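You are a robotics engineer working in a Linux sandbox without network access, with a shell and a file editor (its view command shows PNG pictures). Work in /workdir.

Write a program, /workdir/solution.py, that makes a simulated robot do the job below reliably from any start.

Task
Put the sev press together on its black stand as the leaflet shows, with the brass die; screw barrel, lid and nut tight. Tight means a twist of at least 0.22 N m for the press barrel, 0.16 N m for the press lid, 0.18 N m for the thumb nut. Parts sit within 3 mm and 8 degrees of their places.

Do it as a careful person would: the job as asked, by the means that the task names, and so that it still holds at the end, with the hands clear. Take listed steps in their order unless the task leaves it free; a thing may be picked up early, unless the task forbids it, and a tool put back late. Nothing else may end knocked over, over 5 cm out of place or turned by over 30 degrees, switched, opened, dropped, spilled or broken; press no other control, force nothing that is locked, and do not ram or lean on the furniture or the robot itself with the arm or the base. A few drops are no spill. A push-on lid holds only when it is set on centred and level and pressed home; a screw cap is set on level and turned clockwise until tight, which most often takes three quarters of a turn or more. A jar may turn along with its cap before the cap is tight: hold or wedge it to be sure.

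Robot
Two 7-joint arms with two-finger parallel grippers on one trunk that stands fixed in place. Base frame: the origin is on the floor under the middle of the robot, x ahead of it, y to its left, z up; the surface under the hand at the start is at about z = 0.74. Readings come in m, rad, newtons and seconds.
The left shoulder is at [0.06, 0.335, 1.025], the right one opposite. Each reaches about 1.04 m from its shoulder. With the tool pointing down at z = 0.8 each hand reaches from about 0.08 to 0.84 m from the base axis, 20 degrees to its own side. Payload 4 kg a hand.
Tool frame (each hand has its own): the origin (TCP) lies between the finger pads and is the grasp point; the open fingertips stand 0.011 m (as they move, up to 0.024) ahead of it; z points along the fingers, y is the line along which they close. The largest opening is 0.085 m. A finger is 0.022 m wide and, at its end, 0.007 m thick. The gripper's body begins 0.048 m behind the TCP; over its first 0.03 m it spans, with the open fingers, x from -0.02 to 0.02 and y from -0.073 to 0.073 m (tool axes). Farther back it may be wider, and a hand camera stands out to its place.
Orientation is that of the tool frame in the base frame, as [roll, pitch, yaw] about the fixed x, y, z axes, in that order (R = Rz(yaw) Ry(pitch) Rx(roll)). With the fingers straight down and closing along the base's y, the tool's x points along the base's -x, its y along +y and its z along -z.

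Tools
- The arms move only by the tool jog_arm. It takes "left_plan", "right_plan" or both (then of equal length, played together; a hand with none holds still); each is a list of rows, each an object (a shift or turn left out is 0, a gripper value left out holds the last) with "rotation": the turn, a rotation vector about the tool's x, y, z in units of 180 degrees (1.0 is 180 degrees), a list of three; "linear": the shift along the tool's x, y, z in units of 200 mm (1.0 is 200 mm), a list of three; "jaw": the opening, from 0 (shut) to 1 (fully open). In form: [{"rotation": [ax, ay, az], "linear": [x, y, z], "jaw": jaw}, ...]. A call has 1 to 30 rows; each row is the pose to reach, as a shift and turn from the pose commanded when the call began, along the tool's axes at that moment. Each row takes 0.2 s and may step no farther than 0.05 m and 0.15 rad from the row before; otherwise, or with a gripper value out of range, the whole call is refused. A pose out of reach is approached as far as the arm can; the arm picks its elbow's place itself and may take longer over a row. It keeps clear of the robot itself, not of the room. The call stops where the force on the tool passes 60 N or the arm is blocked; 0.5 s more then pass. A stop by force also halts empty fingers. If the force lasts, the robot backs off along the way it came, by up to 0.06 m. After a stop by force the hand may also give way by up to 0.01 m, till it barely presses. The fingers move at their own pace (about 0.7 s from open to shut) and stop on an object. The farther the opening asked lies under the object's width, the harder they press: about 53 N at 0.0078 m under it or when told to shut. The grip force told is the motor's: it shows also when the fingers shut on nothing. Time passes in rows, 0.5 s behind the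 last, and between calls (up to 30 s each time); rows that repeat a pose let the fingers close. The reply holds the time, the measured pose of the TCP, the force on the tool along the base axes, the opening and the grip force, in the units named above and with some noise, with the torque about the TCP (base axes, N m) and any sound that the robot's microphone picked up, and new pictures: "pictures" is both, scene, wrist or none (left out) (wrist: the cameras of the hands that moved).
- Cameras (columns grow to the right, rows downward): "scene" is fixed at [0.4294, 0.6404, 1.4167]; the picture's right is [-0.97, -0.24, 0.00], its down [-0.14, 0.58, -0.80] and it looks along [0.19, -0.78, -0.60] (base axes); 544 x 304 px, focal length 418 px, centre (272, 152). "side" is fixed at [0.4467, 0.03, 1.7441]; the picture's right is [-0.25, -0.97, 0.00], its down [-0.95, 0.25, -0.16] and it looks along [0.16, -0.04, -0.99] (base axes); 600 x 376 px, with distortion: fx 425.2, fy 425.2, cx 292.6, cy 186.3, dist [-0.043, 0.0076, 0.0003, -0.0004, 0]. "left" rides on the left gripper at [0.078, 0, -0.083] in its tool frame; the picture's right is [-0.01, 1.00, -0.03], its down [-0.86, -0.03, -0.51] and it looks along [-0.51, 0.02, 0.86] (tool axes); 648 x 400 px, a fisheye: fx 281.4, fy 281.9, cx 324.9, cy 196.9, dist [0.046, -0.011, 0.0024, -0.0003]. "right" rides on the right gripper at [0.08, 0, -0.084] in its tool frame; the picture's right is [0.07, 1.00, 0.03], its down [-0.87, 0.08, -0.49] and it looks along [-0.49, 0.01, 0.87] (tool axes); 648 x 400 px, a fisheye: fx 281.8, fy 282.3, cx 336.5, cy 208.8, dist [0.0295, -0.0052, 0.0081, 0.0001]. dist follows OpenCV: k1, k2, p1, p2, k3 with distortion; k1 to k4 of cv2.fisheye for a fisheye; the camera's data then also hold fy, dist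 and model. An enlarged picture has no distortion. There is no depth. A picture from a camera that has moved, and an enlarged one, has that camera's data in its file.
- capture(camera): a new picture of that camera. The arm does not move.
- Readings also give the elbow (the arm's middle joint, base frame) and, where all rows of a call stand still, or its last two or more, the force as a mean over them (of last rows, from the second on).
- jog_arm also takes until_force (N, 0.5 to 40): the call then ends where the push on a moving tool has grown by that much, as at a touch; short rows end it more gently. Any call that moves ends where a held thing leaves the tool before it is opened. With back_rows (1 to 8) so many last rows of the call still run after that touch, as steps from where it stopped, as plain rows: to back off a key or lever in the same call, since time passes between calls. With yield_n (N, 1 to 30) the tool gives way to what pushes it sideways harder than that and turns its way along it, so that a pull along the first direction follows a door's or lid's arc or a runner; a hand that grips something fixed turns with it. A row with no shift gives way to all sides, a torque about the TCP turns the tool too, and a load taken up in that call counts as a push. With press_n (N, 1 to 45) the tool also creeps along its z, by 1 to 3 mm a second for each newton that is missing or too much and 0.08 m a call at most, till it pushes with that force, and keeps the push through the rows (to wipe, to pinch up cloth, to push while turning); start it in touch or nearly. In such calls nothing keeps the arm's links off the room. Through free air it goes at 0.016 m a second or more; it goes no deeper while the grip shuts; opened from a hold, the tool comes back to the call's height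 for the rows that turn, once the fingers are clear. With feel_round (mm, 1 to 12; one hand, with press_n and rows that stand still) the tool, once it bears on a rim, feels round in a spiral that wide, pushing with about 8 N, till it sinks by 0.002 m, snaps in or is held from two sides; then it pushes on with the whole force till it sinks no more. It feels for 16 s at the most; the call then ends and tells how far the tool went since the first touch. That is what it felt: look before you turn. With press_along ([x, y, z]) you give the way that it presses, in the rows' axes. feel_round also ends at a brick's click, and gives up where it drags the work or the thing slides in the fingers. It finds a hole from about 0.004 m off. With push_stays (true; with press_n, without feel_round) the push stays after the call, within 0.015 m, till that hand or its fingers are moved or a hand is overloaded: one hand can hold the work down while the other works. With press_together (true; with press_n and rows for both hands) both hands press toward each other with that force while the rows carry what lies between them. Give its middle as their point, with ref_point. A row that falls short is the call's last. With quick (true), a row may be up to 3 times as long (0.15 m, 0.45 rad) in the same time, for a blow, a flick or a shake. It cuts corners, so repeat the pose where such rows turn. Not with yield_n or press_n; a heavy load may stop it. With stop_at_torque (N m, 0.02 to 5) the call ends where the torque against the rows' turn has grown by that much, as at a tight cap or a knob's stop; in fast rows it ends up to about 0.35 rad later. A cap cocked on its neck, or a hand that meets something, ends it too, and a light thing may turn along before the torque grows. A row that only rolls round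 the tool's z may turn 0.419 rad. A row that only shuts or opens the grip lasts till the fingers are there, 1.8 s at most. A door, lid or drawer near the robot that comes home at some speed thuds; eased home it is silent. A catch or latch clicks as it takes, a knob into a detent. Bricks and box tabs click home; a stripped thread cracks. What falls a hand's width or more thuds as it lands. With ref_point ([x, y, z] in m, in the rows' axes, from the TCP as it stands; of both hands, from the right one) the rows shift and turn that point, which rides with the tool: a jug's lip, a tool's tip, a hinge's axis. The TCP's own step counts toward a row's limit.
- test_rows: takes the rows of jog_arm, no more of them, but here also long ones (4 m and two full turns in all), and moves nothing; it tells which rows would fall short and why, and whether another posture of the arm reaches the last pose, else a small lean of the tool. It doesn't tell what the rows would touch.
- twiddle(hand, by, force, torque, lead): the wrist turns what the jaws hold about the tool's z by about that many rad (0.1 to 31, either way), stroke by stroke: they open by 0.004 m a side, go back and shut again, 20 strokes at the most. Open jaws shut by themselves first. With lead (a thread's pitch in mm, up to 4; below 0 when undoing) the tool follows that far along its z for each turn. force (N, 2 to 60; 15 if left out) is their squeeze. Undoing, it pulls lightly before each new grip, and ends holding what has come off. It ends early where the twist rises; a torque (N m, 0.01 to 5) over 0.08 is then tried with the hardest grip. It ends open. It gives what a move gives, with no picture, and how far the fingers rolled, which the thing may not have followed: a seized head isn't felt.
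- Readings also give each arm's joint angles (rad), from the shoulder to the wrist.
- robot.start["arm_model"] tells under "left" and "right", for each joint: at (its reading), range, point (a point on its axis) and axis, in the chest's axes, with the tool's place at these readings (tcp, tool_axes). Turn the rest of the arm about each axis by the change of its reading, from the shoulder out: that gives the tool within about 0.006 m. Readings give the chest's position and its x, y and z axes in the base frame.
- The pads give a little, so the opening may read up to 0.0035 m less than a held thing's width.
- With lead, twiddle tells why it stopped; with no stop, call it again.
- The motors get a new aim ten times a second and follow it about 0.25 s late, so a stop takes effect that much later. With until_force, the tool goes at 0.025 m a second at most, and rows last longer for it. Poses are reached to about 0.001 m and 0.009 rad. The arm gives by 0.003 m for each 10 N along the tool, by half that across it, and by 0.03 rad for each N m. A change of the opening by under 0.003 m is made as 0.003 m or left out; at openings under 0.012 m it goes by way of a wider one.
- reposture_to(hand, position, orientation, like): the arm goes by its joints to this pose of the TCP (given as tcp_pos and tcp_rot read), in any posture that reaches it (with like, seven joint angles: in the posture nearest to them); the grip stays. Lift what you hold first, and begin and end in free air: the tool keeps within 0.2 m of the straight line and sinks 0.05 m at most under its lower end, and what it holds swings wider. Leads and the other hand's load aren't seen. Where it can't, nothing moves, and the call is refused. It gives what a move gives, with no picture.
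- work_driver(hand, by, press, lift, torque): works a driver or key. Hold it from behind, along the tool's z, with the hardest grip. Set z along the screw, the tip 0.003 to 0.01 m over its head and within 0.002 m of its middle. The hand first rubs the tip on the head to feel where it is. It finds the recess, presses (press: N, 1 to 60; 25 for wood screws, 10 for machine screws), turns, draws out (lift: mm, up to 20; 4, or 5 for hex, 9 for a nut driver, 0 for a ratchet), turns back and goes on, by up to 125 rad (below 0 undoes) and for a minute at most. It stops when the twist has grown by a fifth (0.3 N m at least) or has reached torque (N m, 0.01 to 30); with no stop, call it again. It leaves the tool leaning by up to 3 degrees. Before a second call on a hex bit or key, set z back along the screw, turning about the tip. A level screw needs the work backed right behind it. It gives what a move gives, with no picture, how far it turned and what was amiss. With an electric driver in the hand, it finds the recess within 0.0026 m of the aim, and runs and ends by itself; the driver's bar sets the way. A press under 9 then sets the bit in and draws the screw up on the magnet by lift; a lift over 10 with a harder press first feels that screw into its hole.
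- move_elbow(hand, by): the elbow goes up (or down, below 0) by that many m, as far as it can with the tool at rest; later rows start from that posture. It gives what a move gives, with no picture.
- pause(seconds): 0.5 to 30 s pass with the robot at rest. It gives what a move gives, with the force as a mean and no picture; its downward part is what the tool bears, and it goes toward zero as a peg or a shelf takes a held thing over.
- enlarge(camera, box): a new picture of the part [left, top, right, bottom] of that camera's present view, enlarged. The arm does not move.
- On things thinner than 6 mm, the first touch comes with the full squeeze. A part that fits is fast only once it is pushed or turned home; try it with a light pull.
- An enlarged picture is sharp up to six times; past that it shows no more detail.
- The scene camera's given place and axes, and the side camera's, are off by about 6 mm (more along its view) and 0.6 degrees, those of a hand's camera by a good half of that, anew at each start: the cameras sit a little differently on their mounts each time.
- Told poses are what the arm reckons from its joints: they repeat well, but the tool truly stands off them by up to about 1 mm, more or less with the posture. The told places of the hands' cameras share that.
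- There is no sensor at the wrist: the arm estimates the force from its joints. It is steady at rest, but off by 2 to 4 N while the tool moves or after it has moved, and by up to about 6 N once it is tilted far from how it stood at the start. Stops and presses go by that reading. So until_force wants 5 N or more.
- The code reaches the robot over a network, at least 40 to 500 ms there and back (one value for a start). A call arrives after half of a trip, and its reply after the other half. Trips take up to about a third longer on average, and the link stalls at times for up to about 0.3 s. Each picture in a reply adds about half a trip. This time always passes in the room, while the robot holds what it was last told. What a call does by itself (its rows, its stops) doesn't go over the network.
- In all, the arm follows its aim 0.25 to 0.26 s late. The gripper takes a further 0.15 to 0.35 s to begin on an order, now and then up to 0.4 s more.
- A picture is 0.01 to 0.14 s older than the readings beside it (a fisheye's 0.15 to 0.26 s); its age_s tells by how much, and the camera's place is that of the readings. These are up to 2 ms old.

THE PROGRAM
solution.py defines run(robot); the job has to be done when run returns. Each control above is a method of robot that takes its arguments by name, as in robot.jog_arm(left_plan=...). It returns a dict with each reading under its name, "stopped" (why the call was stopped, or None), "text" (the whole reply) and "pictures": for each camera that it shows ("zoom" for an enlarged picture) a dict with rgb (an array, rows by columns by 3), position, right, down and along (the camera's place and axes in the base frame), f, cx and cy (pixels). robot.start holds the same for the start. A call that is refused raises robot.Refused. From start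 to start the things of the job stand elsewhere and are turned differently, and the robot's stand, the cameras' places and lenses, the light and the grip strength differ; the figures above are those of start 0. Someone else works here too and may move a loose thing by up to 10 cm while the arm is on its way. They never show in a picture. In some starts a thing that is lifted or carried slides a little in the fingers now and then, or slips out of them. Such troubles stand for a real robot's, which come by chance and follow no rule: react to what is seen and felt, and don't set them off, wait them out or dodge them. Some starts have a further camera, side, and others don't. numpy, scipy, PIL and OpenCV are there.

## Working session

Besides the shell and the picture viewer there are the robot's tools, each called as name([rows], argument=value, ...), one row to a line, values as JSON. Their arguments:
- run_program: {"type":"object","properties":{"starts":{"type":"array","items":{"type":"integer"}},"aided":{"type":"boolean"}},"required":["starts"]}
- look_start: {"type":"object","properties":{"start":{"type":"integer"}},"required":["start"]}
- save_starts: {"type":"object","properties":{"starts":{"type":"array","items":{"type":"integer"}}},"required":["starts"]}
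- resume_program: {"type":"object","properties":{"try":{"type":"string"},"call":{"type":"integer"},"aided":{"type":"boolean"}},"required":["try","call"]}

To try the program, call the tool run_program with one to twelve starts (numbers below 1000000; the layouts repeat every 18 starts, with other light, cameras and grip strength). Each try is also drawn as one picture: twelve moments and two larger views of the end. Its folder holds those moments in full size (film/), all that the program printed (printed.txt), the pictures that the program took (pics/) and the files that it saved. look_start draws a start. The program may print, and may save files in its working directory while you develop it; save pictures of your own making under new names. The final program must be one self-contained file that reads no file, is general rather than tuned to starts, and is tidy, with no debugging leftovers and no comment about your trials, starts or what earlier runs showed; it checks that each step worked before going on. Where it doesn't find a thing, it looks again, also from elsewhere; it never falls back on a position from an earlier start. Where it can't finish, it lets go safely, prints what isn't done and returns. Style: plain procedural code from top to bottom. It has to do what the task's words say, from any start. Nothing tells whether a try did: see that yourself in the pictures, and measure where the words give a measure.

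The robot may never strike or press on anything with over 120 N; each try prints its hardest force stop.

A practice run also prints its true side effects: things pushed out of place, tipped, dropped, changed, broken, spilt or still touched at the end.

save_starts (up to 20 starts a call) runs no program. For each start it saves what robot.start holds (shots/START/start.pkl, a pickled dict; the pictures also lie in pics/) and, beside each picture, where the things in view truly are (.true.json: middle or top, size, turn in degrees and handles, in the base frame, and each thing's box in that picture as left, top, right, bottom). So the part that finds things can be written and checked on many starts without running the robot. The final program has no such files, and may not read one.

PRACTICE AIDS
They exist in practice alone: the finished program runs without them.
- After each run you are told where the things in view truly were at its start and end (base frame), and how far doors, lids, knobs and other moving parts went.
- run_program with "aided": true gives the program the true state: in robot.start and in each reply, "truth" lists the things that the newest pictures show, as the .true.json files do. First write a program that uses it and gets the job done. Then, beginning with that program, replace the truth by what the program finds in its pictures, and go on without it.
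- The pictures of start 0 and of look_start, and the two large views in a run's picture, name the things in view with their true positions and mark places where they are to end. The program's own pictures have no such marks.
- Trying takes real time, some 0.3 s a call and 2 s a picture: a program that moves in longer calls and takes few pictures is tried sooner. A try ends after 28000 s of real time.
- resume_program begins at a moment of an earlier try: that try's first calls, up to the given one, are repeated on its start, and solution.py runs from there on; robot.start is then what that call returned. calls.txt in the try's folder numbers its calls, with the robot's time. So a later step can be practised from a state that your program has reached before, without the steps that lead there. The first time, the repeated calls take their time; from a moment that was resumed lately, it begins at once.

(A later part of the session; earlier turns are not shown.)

```bash
cd /workdir && cat src/d_room.py src/e_find.py src/f_parts.py
```

```text
# ---------------------------------------------------------------- room for the hands

CELL = 0.002
CORNER = np.array([0.1, -0.7])
GRID = np.dstack([*np.meshgrid(CORNER[0] + CELL * np.arange(520), CORNER[1] + CELL * np.arange(760), indexing="ij"),
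                  np.zeros((520, 760))])
COARSE = GRID[2::5, 2::5]
LEVELS = np.array([2, 11, 19, 28, 40, 55, 72, 85, 110, 135, 160, 180, 200, 220, 235, 250, 270]) / 1000


def tip(gap):
    """How far the fingertips stand ahead of the TCP."""
    return np.interp(gap, [0, 0.025, 0.045, 0.06, 0.07, 0.085], [0.024, 0.0233, 0.0214, 0.0184, 0.0158, 0.0105])


def finger_boxes(gap):
    """Boxes round the fingers and the palm: half the width in x, then the ranges of y and z."""
    end, inner = tip(gap), gap / 2
    boxes = [(0.011, inner, inner + 0.007, end - 0.038, end),
             (0.008, inner + 0.007, inner + 0.015, end - 0.045, end - 0.018),
             (0.019, inner + 0.002, inner + 0.031, end - 0.062, end - 0.042),
             (0.019, inner * 0.6, inner * 0.5 + 0.05, -0.062, end - 0.062),
             (0.02, 0, 0.064 + gap * 0.1, -0.085, -0.052)]
    return boxes + [(x, -y1, -y0, z0, z1) for x, y0, y1, z0, z1 in boxes]


def box_points(x0, x1, y0, y1, z0, z1, spacing):
    ticks = [np.linspace(low, high, int((high - low) / spacing) + 2) for low, high in ((x0, x1), (y0, y1), (z0, z1))]
    points = np.stack(np.meshgrid(*ticks, indexing="ij"), -1)
    skin = np.ones(points.shape[:3], bool)
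    skin[1:-1, 1:-1, 1:-1] = False
    return points[skin]


def tube_points(radius, z0, z1, spacing):
    angle, z = np.meshgrid(np.arange(0, 2 * np.pi, spacing / radius), np.linspace(z0, z1, int((z1 - z0) / spacing) + 2))
    return np.stack([radius * np.cos(angle), radius * np.sin(angle), z], -1).reshape(-1, 3)


def hand_points(gap):
    """Points on the fingers, the wrist and the cameras, in the tool's frame."""
    fingers = [box_points(-box[0], *box, 0.009 if box[4] > -0.01 else 0.016) for box in finger_boxes(gap)]
    return np.vstack(fingers + [tube_points(0.041, -0.14, -0.08, 0.02), tube_points(0.048, -0.36, -0.14, 0.03),
                                box_points(0.066, 0.105, -0.018, 0.018, -0.118, -0.075, 0.02),
                                box_points(-0.061, -0.04, -0.03, 0.03, -0.125, -0.074, 0.02),
                                box_points(0.04, 0.085, -0.047, 0.047, -0.19, -0.135, 0.03)])


def body_points(name):
    """Points on a part, in its own frame."""
    if name == "handle":
        return box_points(-0.011, 0.011, -0.06, 0.06, 0, 0.018, 0.012)
    section = np.array(SECTIONS[name]) / 1000
    return np.vstack([tube_points(max(radius, next_radius), height, next_height, 0.012)
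                      for (radius, height), (next_radius, next_height) in zip(section, section[1:]) if next_height > height])


def fine(coarse):
    return cv2.resize(coarse.astype(np.float32), GRID.shape[1::-1])


def outside(offsets, size, twist, radius=None):
    """How far some offsets from its middle lie outside a rectangle with round corners."""
    radius = radius or min(size) / 2
    beyond = np.maximum(abs(offsets @ spin(twist))[..., :2] - np.array(size) / 2 + radius, 0)
    return np.hypot(beyond[..., 0], beyond[..., 1]) - radius


def off_plate(points):
    return outside(points - S.stand, (0.138, 0.108), S.long_side, 0.001)


def carve(views):
    """How high things may be at the most: no bare table shows through them in any view."""
    heights, solid = np.zeros(GRID.shape[:2]), np.ones(GRID.shape[:2], bool)
    for low, high in zip(LEVELS, LEVELS[1:]):
        for view in views:
            solid &= read_at(view.bare * view.clear, fine(project(view, COARSE + UP * (S.table + low)))) < 0.5
        heights[solid] = high
    return heights


def map_room(built, without=None):
    """Maps how far each place is from the things that reach each level."""
    heights = S.heights * (off_plate(GRID) > 0.01)
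    if without:
        heights *= off_part(without) > (0.028 if on_rest(without) else 0.016)
    rows = np.arange(len(heights))[:, None] * CELL
    behind_bare = rows - np.maximum.accumulate(np.where(heights == 0, rows, -9), axis=0)
    heights = np.minimum(heights, 0.03 + 1.8 * behind_bare) * (behind_bare < 9)   # the leaflets lean back
    for part in S.lying.values():
        if not without or part.name != without.name:
            off, top = off_part(part), part.stance[1] + min(part.stance[1], height_of(part.name) / 2 + 0.02)
            if part.name == "plunger" and part.stance[0] == 0:
                off += 0.013
            heights = np.maximum(heights, top * (off < 0))
    offsets = GRID - S.stand
    from_axis = np.hypot(offsets[..., 0], offsets[..., 1])
    for shown, off, top in ((True, off_plate(GRID), 0.01), (True, from_axis - 0.037, 0.071), (True, from_axis - 0.027, 0.084),
                            (True, outside(offsets, (0.122, 0.028), S.long_side, 0.001), 0.071),
                            ("barrel" in built, from_axis - 0.03, 0.196), ("plunger" in built, from_axis - 0.013, 0.247),
                            ("handle" in built, outside(offsets, (0.124, 0.026), S.handle), 0.233)):
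        heights = np.maximum(heights, shown * top * (off < 0))
    S.room = np.dstack([cv2.distanceTransform((heights <= level).astype(np.uint8), cv2.DIST_L2, 5) * CELL
                        for level in LEVELS[:-1]])


def placed(pose, points):
    return pose[:3] + points @ axes(*pose[3:]).T


def clearance(pose, points):
    """How far some points that ride with a tool stay from the things on the table."""
    points = placed(pose, points)
    rows, columns = np.clip(np.round((points[:, :2] - CORNER) / CELL), 0, np.array(GRID.shape[:2]) - 1).astype(int).T
    above = np.maximum(points[:, 2:] - S.table - LEVELS[1:], 0)
    return np.sqrt((S.room[rows, columns] ** 2 + above ** 2).min())


def route(hand, start, goal, points):
    """Row poses for a way that goes up, across and down, no higher than the things between ask for."""
    way = np.array([start] + steps(start, [goal], 0.03))
    for pose in way:
        pose[2] += max(S.table + 0.035 - placed(pose, points)[:, 2].min(), 0)
        while clearance(within_reach(hand, pose), points) < 0.02 and pose[2] < S.table + 0.42:
            pose[2] += 0.01
    heights = ndimage.maximum_filter1d(way[:, 2], 3)
    way[:, 2] = np.minimum(np.maximum.accumulate(heights), np.maximum.accumulate(heights[::-1])[::-1])
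    return steps(start, [within_reach(hand, pose) for pose in steps(start, [*way, goal])[:-1]] + [goal, goal])


def riding(hand, gap):
    """Points on a hand and on what it holds."""
    hold = S.holds.get(hand)
    return np.vstack([hand_points(gap), load_points(hold)]) if hold else hand_points(gap)


def travel(hand, goal, gap=None):
    """Goes to a pose, over whatever lies between."""
    reply = play({hand: route(hand, pose_of(hand), goal, riding(hand, max(gap or 0, gap_of(hand))))}, gap)
    if reply["stopped"]:
        raise Trouble(f"the {hand} arm was stopped on its way: {reply['stopped']}")
    place, turn = tool(hand)
    if np.linalg.norm(place - goal[:3]) > 0.006 or np.abs(turn - axes(*goal[3:])).max() > 0.05:
        S.aim[hand] = place, turn
        raise Trouble(f"the {hand} arm fell short")


def park(hand):
    """Takes a hand out of the way, and untwists its arm if need be."""
    if np.linalg.norm(pose_of(hand) - rest_pose(hand)) > 0.01:
        if S.axis:
            play({hand: route(hand, pose_of(hand), rest_pose(hand), riding(hand, gap_of(hand)))})
        joints = S.read[hand + "_joint angles"]
        if not S.axis or max(abs(joints[k]) for k in (2, 4, 6)) > 1 or joints[5] < 0:
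            straighten(hand)


# ---------------------------------------------------------------- finding things

SURVEY_SHIFTS = [(0, 0), (-0.12, -0.1), (0.02, 0.08)]


def survey(shift):
    """Both hands look down on the table from four places each."""
    for hand in HANDS:
        park(hand)
    views = []
    for x, y in ((0.48, 0.39), (0.69, 0.38), (0.69, 0.17), (0.48, 0.17)):
        ways = {}
        for hand, across in zip(HANDS, (y, y - 0.42)):
            pose = np.array([x + shift[0], across + shift[1], S.table + 0.31, 0, 0.4, 0])
            ways[hand] = steps(pose_of(hand), [within_reach(hand, pose)] * 2)
        reply = play(ways, FULL_GAP, pictures="wrist")
        if reply["stopped"]:
            raise Trouble("the arms were stopped while looking: " + reply["stopped"])
        views += [wide_view(hand, reply) for hand in HANDS]
    for view in views:
        mark_table(view)
    return views


def from_above(views, rate, height):
    """A map of the table with a rating of the colours seen at some height, steep views counting most."""
    total, weights = 0, 1e-9
    points = COARSE + UP * (S.table + height)
    for view in views:
        pixels = fine(project(view, points))
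        steep = (view.eye[2] - points[..., 2]) / np.linalg.norm(view.eye - points, axis=2)
        weight = read_at(view.clear, pixels) * fine(steep ** 12)
        total, weights = total + weight * read_at(rate(view), pixels), weights + weight
    return (total / weights).astype(np.float32)


def peaks(image, apart, count):
    """The places of the highest peaks of a map."""
    rows, columns = np.nonzero((image == cv2.dilate(image, disc(apart / CELL))) & (image > 0.02))
    order = np.argsort(-image[rows, columns])[:count]
    return GRID[rows[order], columns[order]] + UP * S.table


def steepest(views, point, count):
    """The views that look most nearly straight down on a point, with no finger in the way."""
    patch = point + level_shifts(0.02, 0.01)[None]
    clear = [view for view in views if read_at(view.clear, project(view, patch)).mean() > 0.9]
    return sorted(clear, key=lambda view: np.linalg.norm(view.eye - point))[:count]


def ramp(value, low, high):
    return np.clip((value - low) / (high - low), 0, 1)


def black(view):
    light, red, yellow = cv2.split(view.colour)
    return ramp(light, -0.3, -0.55) * ramp(np.hypot(red, yellow), 0.35, 0.2)


def find_stand(views):
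    """The middle of the stand's neck and the heading of the stand's long side, or None."""
    dark = from_above(views, black, 0.008)
    rating = 1.8 * cv2.blur(dark, (55, 55)) - 1.8 * cv2.blur(dark, (95, 95))
    found = []
    for spot in peaks(rating, 0.06, 3):
        near = steepest(views, spot + UP * NECK, 4)
        if len(near) > 1:
            found += [(locate(near, "neck", spot + UP * (NECK + rise), LEVEL, 0.018, LOOSE), near)
                      for rise in (-0.012, -0.006, 0, 0.006, 0.012)]
    if not found:
        return None
    neck, near = max(found, key=lambda fit: fit[0].score)
    plate = locate(near, "plate", neck.place - UP * NECK, LEVEL, 0.01, LOOSE, np.arange(-1.57, 1.57, 0.04))
    note("stand", neck.place, neck.score, plate.score)
    return (neck.place, twist_of(plate.turn) + QUARTER) if min(neck.score, plate.score) > 0.3 else None


def fit_mount(pad_view, neck_views, neck):
    """How a camera really sits on its hand, and where the neck is for that arm; None if they don't show."""
    still = [0.004, 0.004, 0.01, 0.003, 0.003, 0.003]
    pad_view.clear[:] = 1
    fits = [(pad_view, locate([pad_view], "pads", *pad_view.tool, 0.012, still, depth=0.02), 0.4)]
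    fits += [(view, locate([view], "neck", neck, LEVEL, 0.014, still, depth=0.024), 0.6) for view in neck_views]
    note("mount scores", np.array([fit.score for _, fit, _ in fits]))
    found = [(view, nearest_edges(view, fit.name, fit.place, fit.turn, 0.0006))
             for view, fit, least in fits if fit.score > least]
    if len(found) < 4:
        return None
    slack = np.array([0.004, 0.003, 0.006, 0.006, 0.006, 0.006])

    def misfit(values):
        out = [values[:6]]
        for view, (own, pixels, normals, weights) in found:
            points = view.tool[0] + own @ view.tool[1].T if view is pad_view else neck + values[6:] / 1000 + own
            off = project(view, points, mounted(view, values[:6] * slack)) - pixels
            out.append((off * normals).sum(1) * weights * (0.5 if view is pad_view else 0.25))
        return np.concatenate(out)

    values = least_squares(misfit, np.zeros(9), loss="soft_l1").x
    return values[:6] * slack, neck + values[6:] / 1000


# ---------------------------------------------------------------- finding the parts

def brass(view):
    _, red, yellow = cv2.split(view.colour)
    return ramp(yellow - abs(red), 0.03, 0.2)


def reddish(view):
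    _, red, yellow = cv2.split(view.colour)
    return ramp(red - 0.6 * abs(yellow), 0.04, 0.14)


def plain(view):
    light, red, yellow = cv2.split(view.colour)
    return (1 - view.bare) * ramp(light, -0.6, -0.3) * ramp(np.hypot(red, yellow), 0.2, 0.1)


# For each part: its colour, and the ways it may rest, the usual one first. Such a stance is the
# tilt about the part's y, the height of its middle, and its size seen from above along x and y.
LOOKS = {
    "die": (brass, [(0, 0.0055, 0.045, 0.045), (np.pi, 0.0055, 0.045, 0.045), (QUARTER, 0.0225, 0.014, 0.045)]),
    "ring": (reddish, [(0, 0.004, 0.056, 0.056)]),
    "barrel": (plain, [(1.625, 0.0283, 0.125, 0.056), (0, 0.0595, 0.062, 0.062)]),
    "plunger": (plain, [(0, 0.078, 0.044, 0.044), (1.69, 0.0133, 0.16, 0.018)]),
    "lid": (brass, [(0, 0.009, 0.059, 0.059), (np.pi, 0.009, 0.059, 0.059), (QUARTER, 0.0294, 0.02, 0.059)]),
    "buffer": (black, [(0, 0.007, 0.026, 0.026), (QUARTER, 0.0129, 0.016, 0.026)]),
    "handle": (reddish, [(0, 0.009, 0.024, 0.122), (QUARTER, 0.011, 0.02, 0.122)]),
    "washer": (plain, [(0, 0.015, 0.024, 0.024), (0, 0.001, 0.024, 0.024)]),
    "nut": (brass, [(0, 0.006, 0.028, 0.028), (QUARTER, 0.0137, 0.014, 0.028)]),
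}


def middle_of(part):
    return part.place + part.turn[:, 2] * height_of(part.name) / 2


def twist_of(turn):
    return np.arctan2(-turn[0, 1], turn[1, 1])


def off_part(part):
    return outside(GRID - middle_of(part), part.stance[2:], twist_of(part.turn))


def on_rest(part):
    return part.stance == LOOKS["washer"][1][0]


def colour_share(views, part):
    """How much of a part's outline has the colour that it should have."""
    shares = []
    for view in views:
        pixels = outline_in(view, part.name, part.place, part.turn)[1]
        rating = cv2.dilate(LOOKS[part.name][0](view), disc(1.5))
        shares.append(read_at(rating, pixels[None]).mean() if len(pixels) else 0)
    return np.mean(shares)


def fit_stance(views, name, stance, spot, twist, reach, twists):
    """Fits a part that rests on the table, or on the stand's plate, round a spot."""
    turn = spin(twist) @ tilted(stance[0])
    middle = np.r_[spot[:2], S.table + stance[1] + 0.008 * (off_plate(spot) < 0)]
    askew = 0.05 if off_plate(spot) < max(stance[2:]) / 2 else 0.003
    part = locate(views, name, middle - turn[:, 2] * height_of(name) / 2, turn, reach,
                  [0.004, 0.004, 0.0007 + 0.04 * askew, askew, askew, 0.05], twists if stance[2] != stance[3] else [0])
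    part.stance = stance
    return part


def candidates(views, name, stance):
    """Things that may be this part in this stance."""
    colour, (tilt, height, *size) = LOOKS[name][0], stance
    taken = (S.heights > 0).astype(np.uint8)
    large = cv2.morphologyEx(taken * (off_plate(GRID) > 0), cv2.MORPH_OPEN, np.ones((85, 85)))
    seen = from_above(views, colour, height if height < 0.07 else 0.01) * (taken > large)
    offsets = GRID[:101, :101] - GRID[50, 50]
    twists = np.arange(0, np.pi, 0.1) if size[0] != size[1] else [0]
    ratings = []
    for twist in twists:
        off = outside(offsets, size, twist)
        body, surround = off < 0, abs(off - 0.007) < 0.004
        ratings.append(cv2.filter2D(seen, -1, body / body.sum() - surround / surround.sum()))
    found = []
    count = (4 if len(twists) > 1 else 7) * (2 if colour is plain else 1)
    for spot in peaks(np.max(ratings, 0) * (1 - cv2.dilate(large, disc(6))), 0.025, count):
        row, column = np.round((spot[:2] - CORNER) / CELL).astype(int)
        twist = twists[np.argmax([rating[row, column] for rating in ratings])]
        near = steepest(views, spot, 4)
        if near and all(np.hypot(*(spot - place)[:2]) > 0.02 for place in S.foreign):
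            part = fit_stance(near, name, stance, spot, twist, 0.012, np.add.outer([0, np.pi], np.linspace(-0.14, 0.14, 5)))
            part.merit = part.score * ramp(colour_share(near, part), 0.4, 0.9)
            found += [part] * int(part.merit > 0.08)
    return sorted(found, key=lambda part: -part.merit)


def look_round(shift):
    """Surveys the table anew, with the tall parts that still lie on it."""
    views = survey(shift)
    S.heights = carve(views)
    S.lying = {name: part for name in ("barrel", "plunger") if name not in S.built
               for part in candidates(views, name, LOOKS[name][1][0])[:1]}
    map_room(S.built)
    return views


def look_closely(hand, point, radius, distance):
    """Two enlarged pictures of a point, from above and at a slant."""
    views, heading = [], bearing(hand, point)
    for back, lean in ((0, 0.55), (0.5 * distance, 0.7)):
        pose = viewpoint(hand, point + UP * distance - toward(heading) * back, heading, lean)
        if views and np.linalg.norm(pose[:3] - views[0].tool[0]) < 0.3 * distance:
            pose = shifted(pose, toward(heading + SIDE[hand] * 2) * 0.3 * distance)
        travel(hand, pose, FULL_GAP)
        views.append(close_view(hand, point, radius))
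    return views


def inspect(guess):
    """Looks closely at what may be a part. Returns the part in the stance that fits best, or None."""
    name, middle = guess.name, middle_of(guess)
    hand = "left" if middle[1] > 0 else "right"
    park(OTHER[hand])
    distance = S.table + (0.42 if np.hypot(*(middle - S.stand)[:2]) < 0.2 and S.built else 0.34) - middle[2]
    views = look_closely(hand, middle, max(*guess.stance[2:], height_of(name) / 2) / 2 + 0.022, distance)
    fits = []
    for stance in LOOKS[name][1]:
        twists = np.add.outer([0, np.pi], np.linspace(-0.12, 0.12, 9)) if stance == guess.stance else np.arange(0, 6.28, 0.15)
        fits.append(fit_stance(views, name, stance, middle, twist_of(guess.turn), 0.012, twists))
    part = max(fits, key=lambda fit: (fit.score - 0.3) * len(outline_in(views[1], name, fit.place, fit.turn)[0]))
    if on_rest(part):
        rest = locate(views, "rest", part.place - UP * 0.014, LEVEL, 0.003, LOOSE, np.arange(0, np.pi, 0.03))
        part.turn, part.score = rest.turn, min(part.score, rest.score + 0.2)
        note("rest", rest.score)
    note("inspect", name, np.array([fit.score for fit in fits]), part.stance[0], middle_of(part), twist_of(part.turn))
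    return part if part.score > PARTS[name].sure else None


def find(name):
    for shift in SURVEY_SHIFTS:
        views = look_round(shift)
        found = candidates(views, name, LOOKS[name][1][0])
        if shift != SURVEY_SHIFTS[0] or not found or found[0].merit < PARTS[name].sure:
            found += [part for stance in LOOKS[name][1][1:] for part in candidates(views, name, stance)]
        for guess in sorted(found, key=lambda part: -part.merit)[:3]:
            note("guess", name, guess.stance[0], middle_of(guess), guess.score, guess.merit)
            part = inspect(guess)
            if part:
                return part
    raise Lost(f"the {name} is nowhere to be seen")
```

```bash
cd /workdir && cat src/g_plan.py src/h_steps.py src/i_job.py exp/log.py
```

```text
# ---------------------------------------------------------------- choosing grips

def kind_of(width, squeeze, corner, entry, rest, home, pitch, lean, sure, guide):
    sizes = dict(width=width, squeeze=squeeze, corner=corner, entry=entry, rest=rest, home=home, pitch=pitch)
    return SimpleNamespace(**{key: value / 1000 for key, value in sizes.items()}, lean=lean, sure=sure, guide=guide)


# In the leaflet's order. In mm: the width in the grip, the squeeze, the height of the pads' lowest
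# corner over the part's foot; the foot's height over the table where the part meets the press, where
# it comes to rest and where it is home; the thread's pitch. Then the best lean, the score of a fit
# that can be trusted, and the thing by which the part is aimed.
PARTS = {
    "die": kind_of(45, 3.5, 4.5, 82, 79, 79, 0, 0.3, 0.55, "neck"),
    "ring": kind_of(53.4, 1.8, 2, 90, 82, 82, 0, 0.3, 0.55, "die"),
    "barrel": kind_of(51, 8, 80, 90, 78, 71, 3, 0.45, 0.3, None),
    "plunger": kind_of(12, 7, 106, 190, 90, 90, 0, 0.55, 0.45, "barrel"),
    "lid": kind_of(59, 6, 3, 246, 185, 178, 3, 0.55, 0.55, "stud"),
    "buffer": kind_of(25.6, 1.8, 2.5, 246, 196, 196, 0, 0.45, 0.42, "stud"),
    "handle": kind_of(22, 6, 2.5, 246, 215, 215, 0, 0.6, 0.55, "stud"),
    "washer": kind_of(24, 4, -5, 246, 233, 233, 0, 0.45, 0.65, "stud"),
    "nut": kind_of(28, 6, 3, 246, 242.5, 235, 1.25, 0.5, 0.48, "stud"),
}
OFF_BEARING = np.arange(-2.4, 2.41, 0.2)
HOVER = 0.03


def open_gap(name):
    return PARTS[name].width + (0.018 if name in ("barrel", "plunger") else 0.01)


def stands(part):
    return part.turn[2, 2] > 0.7


def pads_on(point, floor, width, heading, lean, roll=0.0):
    """The pose with the pads on a point, or as far above it as keeps them over a floor."""
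    turn = axes(heading, lean, roll)
    lowest = point[2] - abs(turn[2]) @ [0.011, width / 2 + 0.016, 0.012]
    return np.r_[point - turn[:, 2] * (tip(width) - 0.012) + UP * max(floor - lowest, 0), heading, lean, roll]


def grasp_pose(part, *angles):
    kind = PARTS[part.name]
    if stands(part):
        point = part.place + part.turn[:, 2] * kind.corner
        return pads_on(point, max(point[2], S.table + 0.0003), kind.width, *angles)
    point = part.place + part.turn[:, 2] * max(kind.corner, height_of(part.name) / 2)
    return pads_on(point, middle_of(part)[2] - part.stance[1] + 0.002, kind.width, *angles)


def hold_of(part, place, turn):
    """How a part lies in a hand: its middle in the tool's frame, and the lean at which it stands upright."""
    axis = turn.T @ part.turn[:, 2]
    if abs(axis[1]) > 0.7:
        axis = turn[2]
    return SimpleNamespace(name=part.name, middle=turn.T @ (middle_of(part) - place), lean=np.arctan2(axis[0], -axis[2]))


def load_at(hold, place, turn):
    """The foot and axes of a held part."""
    own = turn @ axes(-QUARTER, hold.lean).T
    return place + turn @ hold.middle - own[:, 2] * height_of(hold.name) / 2, own


def load_points(hold):
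    foot, own = load_at(hold, np.zeros(3), LEVEL)
    return foot + body_points(hold.name) @ own.T


def pose_with(hold, middle, *angles):
    """The pose that brings a held part's middle to a place."""
    return np.r_[middle - axes(*angles) @ hold.middle, angles]


def upright_at(hold, foot, heading):
    return pose_with(hold, foot + UP * height_of(hold.name) / 2, heading, hold.lean, 0)


def crowding(room):
    return np.inf if room < 0.002 else 5000 * max(0.02 - room, 0) ** 2


def table_cost(hand, pose, points):
    """How poor a pose close to the table is."""
    cost = strain(hand, shifted(pose, UP * HOVER))
    if cost == np.inf or placed(pose, points[points[:, 2] < -0.012])[:, 2].min() < S.table + 0.006:
        return np.inf
    return cost + crowding(clearance(pose, points)) + abs(pose[1] - S.shoulder[hand][1])


def grasps(part):
    """All ways to take a part from where it lies, as (cost, hand, pose)."""
    points, twist, found = hand_points(open_gap(part.name)), twist_of(part.turn), []
    for hand in HANDS:
        headings, rolls = bearing(hand, part.place) + OFF_BEARING, [0]
        if part.name == "handle":
            headings = [twist - QUARTER, twist + QUARTER]
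        elif abs(part.turn[2, 2]) < 0.7:
            headings, rolls = [twist, twist + np.pi], [0, -0.25, 0.25, -0.5, 0.5] if part.name == "barrel" else [0]
        elif on_rest(part):
            headings = headings[abs(np.sin(headings - twist)) < 0.45]
        for heading in headings:
            for lean in np.arange(-0.75, 1.06, 0.15):
                for roll in rolls:
                    pose = grasp_pose(part, outward(hand, part.place, heading), lean, roll)
                    cost = table_cost(hand, pose, points) + 2 * abs(roll)
                    if part.name == "washer":
                        cost += 2 * np.sin(heading - twist) ** 2 if on_rest(part) else 20 * abs(lean)
                    found += [(cost, hand, pose)] * int(cost < np.inf)
    return sorted(found, key=lambda grasp: grasp[0])


def ends_on_press(hand, hold):
    """Poses with a held part over the press, as (cost, pose)."""
    kind, points = PARTS[hold.name], hand_points(open_gap(hold.name))
    if not (abs(hold.lean) < 1.7 if hold.name == "barrel" else -0.01 < hold.lean < 0.8):
        return []
    ends = []
    for heading in bearing(hand, S.stand) + OFF_BEARING:
        high, low = (upright_at(hold, S.axis[hand] + UP * height, heading) for height in (kind.entry + HOVER, kind.rest))
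        cost = max(strain(hand, high), strain(hand, low)) + 1.5 * abs(abs(hold.lean) - kind.lean)
        if hold.name == "handle":
            cost += strain(hand, swung(low, S.axis[hand], -SIDE[hand] * 1.8))
        if cost < np.inf:
            ends.append((cost + crowding(clearance(low, points[points[:, 2] < -0.07])), high))
    return ends


def ends_on_table(hand, hold, stance):
    """Poses with a held part on a free spot of the table, a step nearer to its usual stance."""
    stances = LOOKS[hold.name][1]
    tilt, height = stances[-1 if stance[0] == np.pi or hold.name == "washer" else 0][:2]
    angles = [(hold.lean + tilt, 0), (hold.lean - tilt, 0)]
    if hold.name == "handle" and stance[0]:
        angles, height = [(hold.lean, 1), (hold.lean, -1)], 0.03
    handy = np.linalg.norm(GRID[..., :2] - [S.stand[0] - 0.2, SIDE[hand] * 0.12], axis=2)
    spot = GRID.reshape(-1, 3)[np.argmax(np.minimum(S.room[..., 0], 0.12) - 0.25 * handy - (S.heights > 0))]
    points = hand_points(open_gap(hold.name))
    poses = [pose_with(hold, spot + UP * (S.table + height), heading, *angle)
             for heading in bearing(hand, spot) + OFF_BEARING[::2] for angle in angles]
    return [(table_cost(hand, pose, points) + (hold.name == "barrel") * abs(np.cos(pose[3])), pose) for pose in poses]


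def plan(part, onto_press):
    """The best way to take a part and bring it onto the press or to a free spot: hand, grasp and end pose."""
    map_room(S.built, part)
    options, best_end = [], {}
    for cost, hand, pose in grasps(part):
        hold = hold_of(part, pose[:3], axes(*pose[3:]))
        key = hand, round(hold.lean, 1)
        if key not in best_end:
            ends = ends_on_press(hand, hold) if onto_press else ends_on_table(hand, hold, part.stance)
            best_end[key] = min(ends, key=lambda end: end[0], default=(np.inf, None))
        if best_end[key][0] < np.inf:
            options.append((cost + best_end[key][0], hand, pose, hold, best_end[key][1]))
    for cost, hand, pose, hold, end in sorted(options, key=lambda option: option[0])[:12]:
        points = hand_points(open_gap(part.name))
        there = route(hand, pose_of(hand), pose, points)
        onward = route(hand, pose, end, np.vstack([points, load_points(hold)]))
        room = min(clearance(passed, points) for passed in there + onward)
        note("plan", part.name, onto_press, hand, cost, pose, end, room)
        if room >= 0.002:
            park(OTHER[hand])
            if can_follow(hand, there) and can_follow(hand, there + onward):
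                return hand, pose, end
    return None


# ---------------------------------------------------------------- taking parts and setting them down

def settle(hand, pose, point=np.zeros(3)):
    """Goes to a pose nearby, and corrects it till a point that rides with the tool is in its place."""
    wanted = placed(pose, point)
    for _ in range(4):
        if move(hand, pose, pose, step=0.02)["stopped"]:
            raise Trouble(f"the {hand} arm was stopped: {S.read['stopped']}")
        place, turn = tool(hand)
        miss = wanted - place - turn @ point
        if np.linalg.norm(miss) < 0.0004:
            break
        pose = shifted(pose, np.clip(miss, -0.003, 0.003))
    note("settle", _, miss * 1000)


def lower(hand, by, step=0.002):
    """Goes straight down, no farther than the first touch."""
    return move(hand, shifted(pose_of(hand), -UP * by), step=step, until_force=7)["stopped"]


def reach_for(hand, part, pose):
    """Brings the open fingers round a part, after a last look from just above it. Returns the part as seen then."""
    name = part.name
    travel(hand, shifted(pose, UP * HOVER), open_gap(name))
    view = close_view(hand, middle_of(part), max(part.stance[2:]) / 2 + 0.014)
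    seen = locate([view], name, part.place, part.turn, 0.005, [0.003, 0.003, 0.0003, 0.002, 0.002, 0.02])
    seen.stance = part.stance
    note("last look", name, seen.score, (seen.place - part.place) * 1000)
    if seen.score < 0.7 * PARTS[name].sure:
        raise Trouble(f"the {name} is no longer where it was")
    twist = wrap(twist_of(seen.turn) - twist_of(part.turn))
    settle(hand, shifted(grasp_pose(seen, pose[3] + twist, *pose[4:]), UP * 0.02))
    if lower(hand, 0.02, 0.004):
        left = tool(hand)[0][2] - pose[2]
        move(hand, shifted(pose_of(hand), UP * 0.0007))
        if left > 0.003:
            raise Trouble(f"the fingers met something on their way to the {name}")
    return seen


def take(hand, part, pose):
    kind = PARTS[part.name]
    part = reach_for(hand, part, pose)
    gap = grip(hand, kind.width - kind.squeeze)
    note("grip", part.name, gap, S.read[hand + "_grip_force"])
    if not -0.0045 < gap - kind.width < 0.003:
        raise Trouble(f"the fingers did not close on the {part.name}")
    S.holds[hand] = hold_of(part, *tool(hand))
    S.holds[hand].middle[1] = 0


def look_at_load(hand):
    """Finds anew how a part lies in the fingers."""
    hold, (place, turn) = S.holds[hand], tool(hand)
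    name = hold.name
    view = close_view(hand, place + turn @ hold.middle, {"barrel": 0.09, "handle": 0.075}.get(name, PARTS[name].width / 2 + 0.02))
    slack, frame = [0.002, 0.002, 0.0007, 0.002, 0.002, 0.015], turn[:, [2, 0, 1]]
    part = locate([view], name, *load_at(hold, place, turn), 0.003, slack, frame=frame)
    slid = locate([view], name, *load_at(hold, place, turn), 0.014, slack, np.linspace(-0.4, 0.4, 21), frame=frame)
    note("load", name, part.score, slid.score, gap_of(hand))
    if slid.score > part.score + 0.06:
        part = slid
    if part.score < 0.65 * PARTS[name].sure:
        raise Trouble(f"the {name} does not show in the fingers")
    S.holds[hand] = hold_of(part, place, turn)
    note("  change", (S.holds[hand].middle - hold.middle) * 1000, S.holds[hand].lean - hold.lean, "mid", middle_of(part))
    return S.holds[hand]


def release(hand, name):
    """Opens the fingers and lifts them off a part."""
    grip(hand, open_gap(name))
    S.holds.pop(hand, None)
    move(hand, within_reach(hand, shifted(pose_of(hand), UP * HOVER)), step=0.015)


def set_down(hand, end):
    name = S.holds[hand].name
    travel(hand, shifted(end, UP * 0.02))
    lower(hand, 0.022)
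    release(hand, name)
    move(hand, within_reach(hand, shifted(pose_of(hand), UP * 0.15)))


def foot_height(hand):
    return load_at(S.holds[hand], *tool(hand))[0][2] - S.axis[hand][2]


def downward(hand):
    return (-S.aim[hand][1][2]).tolist()


def aim_point(hand, name):
    """The point of the table under the neck, die, barrel or stud that is to take a part."""
    guide, axis = PARTS[name].guide, S.axis[hand]
    if not guide:
        return axis
    foot = axis + UP * (NECK if guide == "neck" else PARTS.get(guide, PARTS["plunger"]).home)
    view = close_view(hand, foot + UP * height_of(guide), 0.02 if guide == "stud" else 0.036)
    fit = locate([view], guide, foot, LEVEL, 0.004, [0.002, 0.002, 0.0002, 0.001, 0.001, 0.001])
    note("aim", guide, fit.score, (fit.place - foot) * 1000)
    return np.r_[fit.place[:2], axis[2]] if fit.score > 0.35 else axis


def turn_onto_square(hand, centre):
    """Turns the handle under a light push till it sinks over the plunger's square."""
    for _ in range(8):
        if foot_height(hand) < PARTS["handle"].home + 0.011:
            break
        way = [swung(pose_of(hand), centre, -SIDE[hand] * 0.05 * k) for k in range(1, 6)]
        play({hand: way}, press_n=6, press_along=downward(hand))
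        note("square", foot_height(hand), S.read["stopped"])


def turn_along_stand(hand):
    """Turns the held handle as nearly along the stand as the arm allows."""
    pose, centre = pose_of(hand), load_at(S.holds[hand], *tool(hand))[0]
    angles = [angle for angle in np.arange(-2, 2, 0.03) if strain(hand, swung(shifted(pose, UP * HOVER), centre, angle)) < 1.2]
    angle = min(angles, key=lambda angle: abs(np.sin(pose[3] + angle - S.long_side)) + 0.03 * abs(angle), default=0)
    play({hand: [swung(pose, centre, part) for part in np.linspace(0, angle, 20)]})


def slide_on(hand, heading):
    """Brings the held part over the press and lets it down till it rests there."""
    name = S.holds[hand].name
    kind = PARTS[name]
    end = kind.rest - min(kind.corner - 0.001, 0)
    for _ in range(3):
        aside = spin(heading) @ [-0.042, SIDE[hand] * 0.026, 0] * bool(kind.guide)
        above = UP * (kind.entry + HOVER)
        travel(hand, within_reach(hand, upright_at(S.holds[hand], S.axis[hand] + above + aside, heading)))
        centre = aim_point(hand, name)
        pose = upright_at(S.holds[hand], centre + above, heading)
        move(hand, pose, pose, step=0.03)
        hold = look_at_load(hand)
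        settle(hand, upright_at(hold, centre + UP * (kind.entry + 0.005), heading), load_at(hold, np.zeros(3), LEVEL)[0])
        for _ in range(4):
            stopped = lower(hand, foot_height(hand) - end + (0.002 if kind.squeeze > 0.005 else 0))
            note("down", name, foot_height(hand), stopped, S.read[hand + "_ft_force"])
            if foot_height(hand) < end + 0.0022:
                return
            if name == "handle" and foot_height(hand) < kind.entry - 0.008:
                turn_onto_square(hand, centre)
            else:
                play({hand: [pose_of(hand)] * 2}, press_n=8, feel_round=3, press_along=downward(hand))
                note("felt", foot_height(hand), S.read["stopped"])
        move(hand, shifted(pose_of(hand), UP * (kind.entry + HOVER - foot_height(hand))), step=0.01)
    raise Trouble(f"the {name} would not go on")


def on_press(hand, name):
    """Looks for a part on the press. Returns it with its height, or None."""
    kind, axis = PARTS[name], S.axis[hand]
    top = axis + UP * (kind.rest + height_of(name))
    radius = {"handle": 0.075, "barrel": 0.055}.get(name, max(kind.width / 2 + 0.012, 0.03))
    views = look_closely(hand, top, radius, max(kind.entry + axis[2] - top[2], 0) + 0.17)
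    shape = "stud" if name == "plunger" else name
    twists = np.arange(0, np.pi, 0.03) if name == "handle" else [0]
    askew = 0.002 if name == "plunger" else 0.05
    fits = [locate(views, shape, axis + UP * height, LEVEL, 0.005, [0.003, 0.003, 0.003, askew, askew, 0.03], twists)
            for height in np.r_[np.arange(kind.home, kind.rest + 0.009, 0.003), kind.entry]]
    part = max(fits, key=lambda fit: fit.score)
    part.name, part.height = name, part.place[2] - axis[2]
    part.stance = next(stance for stance in LOOKS[name][1][::-1] if stance[0] == 0)
    note("on press", name, part.score, (part.place - axis) * 1000, np.arccos(part.turn[2, 2]), twist_of(part.turn))
    return part if part.score > 0.8 * kind.sure else None


def seated(hand, part, height):
    off_axis = np.hypot(*(part.place - S.axis[hand])[:2])
    return part.height < height + 0.0025 and off_axis < 0.003 and part.turn[2, 2] > np.cos(0.1)


# ---------------------------------------------------------------- screwing

def steady_handle(hand):
    """Grips the handle by its end and turns it along the stand."""
    axis = S.axis[hand] + UP * (PARTS["handle"].home + 0.009)
    now, wanted = (min((line, line + np.pi), key=lambda way: SIDE[hand] * np.sin(way)) for line in (S.handle, S.long_side))
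    pose = pads_on(axis - toward(now) * 0.047, 0, 0.022, outward(hand, axis, now), 1.1)
    travel(hand, shifted(pose, UP * HOVER - toward(now) * 0.01), 0.04)
    settle(hand, pose)
    if not 0.0175 < grip(hand, 0.016) < 0.026:
        raise Trouble("the fingers did not close on the handle")
    play({hand: [swung(pose_of(hand), axis, angle) for angle in np.linspace(0, wrap(wanted - now), 16)]})
    S.handle = wanted


def best_stroke(hand, part):
    """The headings between which the hand swings, and its lean."""
    points, other = hand_points(open_gap(part.name)), OTHER[hand]
    other_hand = cKDTree(placed(pose_of(other), hand_points(gap_of(other))))
    headings, strokes = bearing(hand, part.place) + OFF_BEARING, []
    for lean in (0.35, 0.5, 0.65):
        poses = [grasp_pose(part, heading, lean) for heading in headings]
        costs = [strain(hand, pose) + crowding(clearance(pose, points[points[:, 2] < -0.07]))
                 + crowding(other_hand.query(placed(pose, points[points[:, 2] < -0.02]))[0].min() - 0.015) for pose in poses]
        strokes += [(max(costs[k:k + span + 1]) - 0.25 * span + abs(lean - 0.5), headings[k + span], headings[k], lean)
                    for span in range(3, 11) for k in range(len(headings) - span)]
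    note("stroke", np.array(min(strokes)))
    if min(strokes)[0] == np.inf:
        raise Trouble(f"there is no room to turn the {part.name}")
    return min(strokes)[1:]


def twist_on(hand, centre):
    """The torque on a hand about the upright line through a centre."""
    return (S.read[hand + "_torque"] + np.cross(tool(hand)[0] - centre, S.read[hand + "_ft_force"]))[2]


def screw(hand, part):
    """Turns a part clockwise, stroke by stroke, till it is tight."""
    kind = PARTS[part.name]
    first, last, lean = best_stroke(hand, part)
    left = max(part.height - kind.home, 0)
    part = reach_for(hand, part, grasp_pose(part, (first + last) / 2, lean))
    lead, turned = kind.pitch / (2 * np.pi), 0.0

    def pose_at(heading, angle):
        return shifted(grasp_pose(part, heading, lean), -UP * min(angle * lead, left + 0.001))

    while turned < left / lead + 5 * np.pi:
        play({hand: [pose_at(heading, turned) for heading in np.linspace(pose_of(hand)[3], first, 16)[1:]]})
        if abs(grip(hand, kind.width - 0.009) - kind.width) > 0.0045:
            raise Trouble(f"the fingers did not close on the {part.name}")
        slack = twist_on(hand, part.place)
        way = [pose_at(first - angle, turned + angle) for angle in np.linspace(0, first - last, 16)[1:]]
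        stopped = play({hand: way}, stop_at_torque=0.35)["stopped"]
        note("stroke", turned + first - pose_of(hand)[3], stopped, slack, twist_on(hand, part.place), S.read[hand + "_ft_force"], gap_of(hand))
        twists = []
        while stopped and len(twists) < 10 and pose_of(hand)[3] > last - 0.15:
            move(hand, swung(pose_of(hand), part.place, -0.025))
            twists.append(twist_on(hand, part.place) - slack)
            if len(twists) > 1 and min(twists[-2:]) > 0.45:
                note("tight", np.array(twists))
                release(hand, part.name)
                return
        note("twists", np.array(twists))
        turned += first - pose_of(hand)[3]
        grip(hand, kind.width + 0.011)
    raise Trouble(f"the {part.name} did not come tight")


# ---------------------------------------------------------------- the job

def measure_up(shift):
    """Finds the stand, and with its neck how each camera really sits. Tells whether that worked."""
    found = find_stand(survey(shift))
    if not found:
        return False
    neck, S.long_side = found
    pad_views = {hand: close_view(hand, tool(hand)[0], 0.062) for hand in HANDS}
    fits = {}
    for hand in HANDS:
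        move(OTHER[hand], shifted(pose_of(OTHER[hand]), UP * 0.04), rest_pose(OTHER[hand]))
        views = []
        for swing, lean, distance, ahead in ((-1.5, 0.3, 0.26, 0), (-0.7, 0.7, 0.26, -0.03), (0, 0.5, 0.33, 0),
                                             (0, 0.1, 0.25, 0), (0.7, 0.7, 0.26, -0.03), (1.5, 0.3, 0.26, 0)):
            heading = bearing(hand, neck) + swing
            pose = viewpoint(hand, neck + UP * distance + toward(heading) * ahead, heading, lean)
            move(hand, pose, pose)
            views.append(close_view(hand, neck, 0.042))
        fits[hand] = fit_mount(pad_views[hand], views, neck)
        if not fits[hand]:
            return False
        note("mount", hand, fits[hand][0] * 1000, fits[hand][1])
    move(hand, shifted(pose_of(hand), UP * 0.04), rest_pose(hand))
    S.mount = {hand: fit[0] for hand, fit in fits.items()}
    S.axis = {hand: fit[1] - UP * NECK for hand, fit in fits.items()}
    S.stand = np.mean(list(S.axis.values()), 0)
    S.table = S.stand[2]
    return True


def shift_aside(part):
    """Moves a part to a free spot, and turns it toward its usual stance."""
    way = plan(part, False)
    if not way:
        raise Trouble(f"there is no way to take the {part.name}")
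    hand, grasp, end = way
    take(hand, part, grasp)
    set_down(hand, end)


def take_stock():
    """Tells the press's nut from others like it, and frees parts that the growing press would hem in."""
    views = look_round(SURVEY_SHIFTS[0])
    found = {name: [part for part in candidates(views, name, LOOKS[name][1][0]) if part.merit > 0.8 * kind.sure]
             for name, kind in PARTS.items()}
    kit = np.mean([S.stand] + [parts[0].place for name, parts in found.items() if parts and name != "nut"], 0)
    found["nut"] = sorted((nut for nut in found["nut"] if nut.merit > 0.7 * found["nut"][0].merit),
                          key=lambda nut: np.linalg.norm(nut.place - kit))
    S.foreign = [nut.place for nut in found["nut"][1:]]
    note("stock", {name: [round(part.merit, 2) for part in parts] for name, parts in found.items()}, S.foreign)
    hemmed = []
    for name in ("lid", "buffer", "handle", "nut"):
        for part in found[name][:1]:
            map_room(list(PARTS)[:list(PARTS).index(name)], part)
            if off_plate(part.place) < 0.1 and not any(cost < 1.8 and -0.01 < pose[4] < 0.8 for cost, _, pose in grasps(part)):
                hemmed.append(name)
    return hemmed


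def let_go():
    """Sets down whatever the hands still hold, and takes them out of the way."""
    for hand in sorted(HANDS, key=lambda hand: -tool(hand)[0][2]):
        hold = S.holds.get(hand)
        if hold and (S.read[hand + "_grip_force"] > 5 or PARTS[hold.name].squeeze < 0.002):
            cost, end = min(ends_on_table(hand, hold, LOOKS[hold.name][1][0]), key=lambda end: end[0])
            if cost < np.inf:
                with suppress(Trouble):
                    set_down(hand, end)
        if gap_of(hand) < FULL_GAP - 0.005:
            grip(hand, gap_of(hand) + 0.012)
        S.holds.pop(hand, None)
        park(hand)


def set_on(name):
    """Fetches a part and sets it on the press. Returns the hand, and the part as it sits there."""
    part = lying = find(name)
    way = plan(part, True) if stands(part) or name == "barrel" else None
    if not way:
        shift_aside(part)
        raise Trouble(f"the {name} had to be laid down anew")
    hand, grasp, end = way
    for _ in range(4):
        take(hand, part, grasp)
        slide_on(hand, end[3])
        if name == "handle":
            turn_along_stand(hand)
            S.handle = pose_of(hand)[3]
        release(hand, name)
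        map_room(S.built + [name], lying)
        part = on_press(hand, name)
        if not part:
            raise Trouble(f"the {name} did not stay on the press")
        if name == "handle":
            S.handle = twist_of(part.turn) + QUARTER
        if seated(hand, part, PARTS[name].rest):
            return hand, part
        heading = end[3] + (wrap(2 * (S.handle - end[3])) / 2 if name == "handle" else 0)
        grasp = grasp_pose(part, heading, PARTS[name].lean)
    raise Lost(f"the {name} does not sit in its place")


def tighten(hand, part):
    name, helper = part.name, OTHER[hand]
    for _ in range(3):
        try:
            if name == "nut":
                park(hand)
                steady_handle(helper)
            screw(hand, part)
            tight = True
        except Trouble as trouble:
            print(trouble)
            tight = False
        if name == "nut" or not tight:
            let_go()
        part = on_press(hand, name)
        if not part:
            raise Trouble(f"the {name} came off the press")
        if tight and seated(hand, part, PARTS[name].home):
            return
    raise Lost(f"the {name} could not be screwed tight")


def fit_part(name):
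    for _ in range(8):
        try:
            hand, part = set_on(name)
            if PARTS[name].pitch:
                tighten(hand, part)
            S.built.append(name)
            return
        except (Trouble, S.robot.Refused) as trouble:
            print(f"{trouble}; trying again")
            note("TROUBLE", trouble)
            let_go()
    raise Lost(f"the {name} could not be fitted")


def run(robot):
    begin(robot)
    try:
        if not any(measure_up(shift) for shift in SURVEY_SHIFTS):
            raise Lost("the stand is nowhere to be seen")
        for name in take_stock():
            try:
                shift_aside(find(name))
            except Trouble:
                let_go()
        for name in PARTS:
            fit_part(name)
        print("The press is together, with barrel, lid and nut tight.")
    except (Lost, Trouble, robot.Refused) as reason:
        print(f"Not done: {', '.join(name for name in PARTS if name not in S.built)} ({reason}).")
    let_go()


import pickle,time,traceback,os
_T0=time.time(); _N=[0,0]; _TRUTH={}
_NM={'fine sev die':'die','sealing ring':'ring','press barrel':'barrel','press plunger':'plunger','press lid':'lid','rubber buffer':'buffer','press handle':'handle','steel washer':'washer','thumb nut':'nut'}
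def _f(x):
    if isinstance(x,np.ndarray): return '['+' '.join('%.4g'%round(float(v),4 if abs(x).max()<1.2 else 2) for v in x.ravel())+']'
    if isinstance(x,(float,np.floating)): return '%.4g'%round(float(x),4)
    return str(x)
def note(*a):
    with open('log.txt','a') as f: f.write('c%d v%d t%d '%(_N[0],_N[1]-1,S.read['t'])+' '.join(map(_f,a))+'\n')
_call,_make_view,_run,_fit_part=call,make_view,run,fit_part
def call(name,**k):
    r=_call(name,**k); _N[0]+=1
    if 'truth' in r:
        _TRUTH.clear(); _TRUTH.update({_NM[t['name']]:t for t in r['truth'] or [] if t['name'] in _NM})
    if name in('jog_arm','reposture_to'):
        extra=[l[:160] for l in r['text'].split('\n') if l and not l.startswith(('left_','right_','chest','t:','left joints','right joints'))]
        if extra and not (len(extra)==1 and 'grew' in extra[0]): note('   >>',extra)
    return r
def make_view(hand,picture,held_at,gap):
    c=dict(picture); c['rgb']=cv2.imencode('.png',np.asarray(picture['rgb']),[cv2.IMWRITE_PNG_COMPRESSION,1])[1]
    c.update(hand=hand,tool=held_at,gap=gap,mount=S.mount[hand],call=_N[0],tag=[f.name for f in traceback.extract_stack()[-6:-1]],truth=dict(_TRUTH),built=list(S.built),hold=S.holds.get(hand),axis=dict(S.axis))
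    with open('views.pkl','ab') as f: pickle.dump(c,f)
    _N[1]+=1
    n=list(PARTS)[min(len(S.built),8)]
    if n in _TRUTH and 'survey' not in c['tag'] and S.axis: note('   true',n,_TRUTH[n]['centre'],_TRUTH[n]['tilt'],_TRUTH[n]['yaw'])
    return _make_view(hand,picture,held_at,gap)
def fit_part(name):
    note('=====',name,'real',round(time.time()-_T0),'cpu',round(time.process_time()))
    with open('state.pkl','ab') as f: pickle.dump((name,_N[0],{k:v for k,v in vars(S).items() if k in('shoulder','aim','mount','axis','built','foreign','handle','table','stand','long_side')}),f)
    _fit_part(name)
def run(robot):
    try: _run(robot)
    except Exception: print(traceback.format_exc()[-900:]); note('CRASH',traceback.format_exc())
    note('end real',round(time.time()-_T0),'cpu',round(time.process_time()))
```

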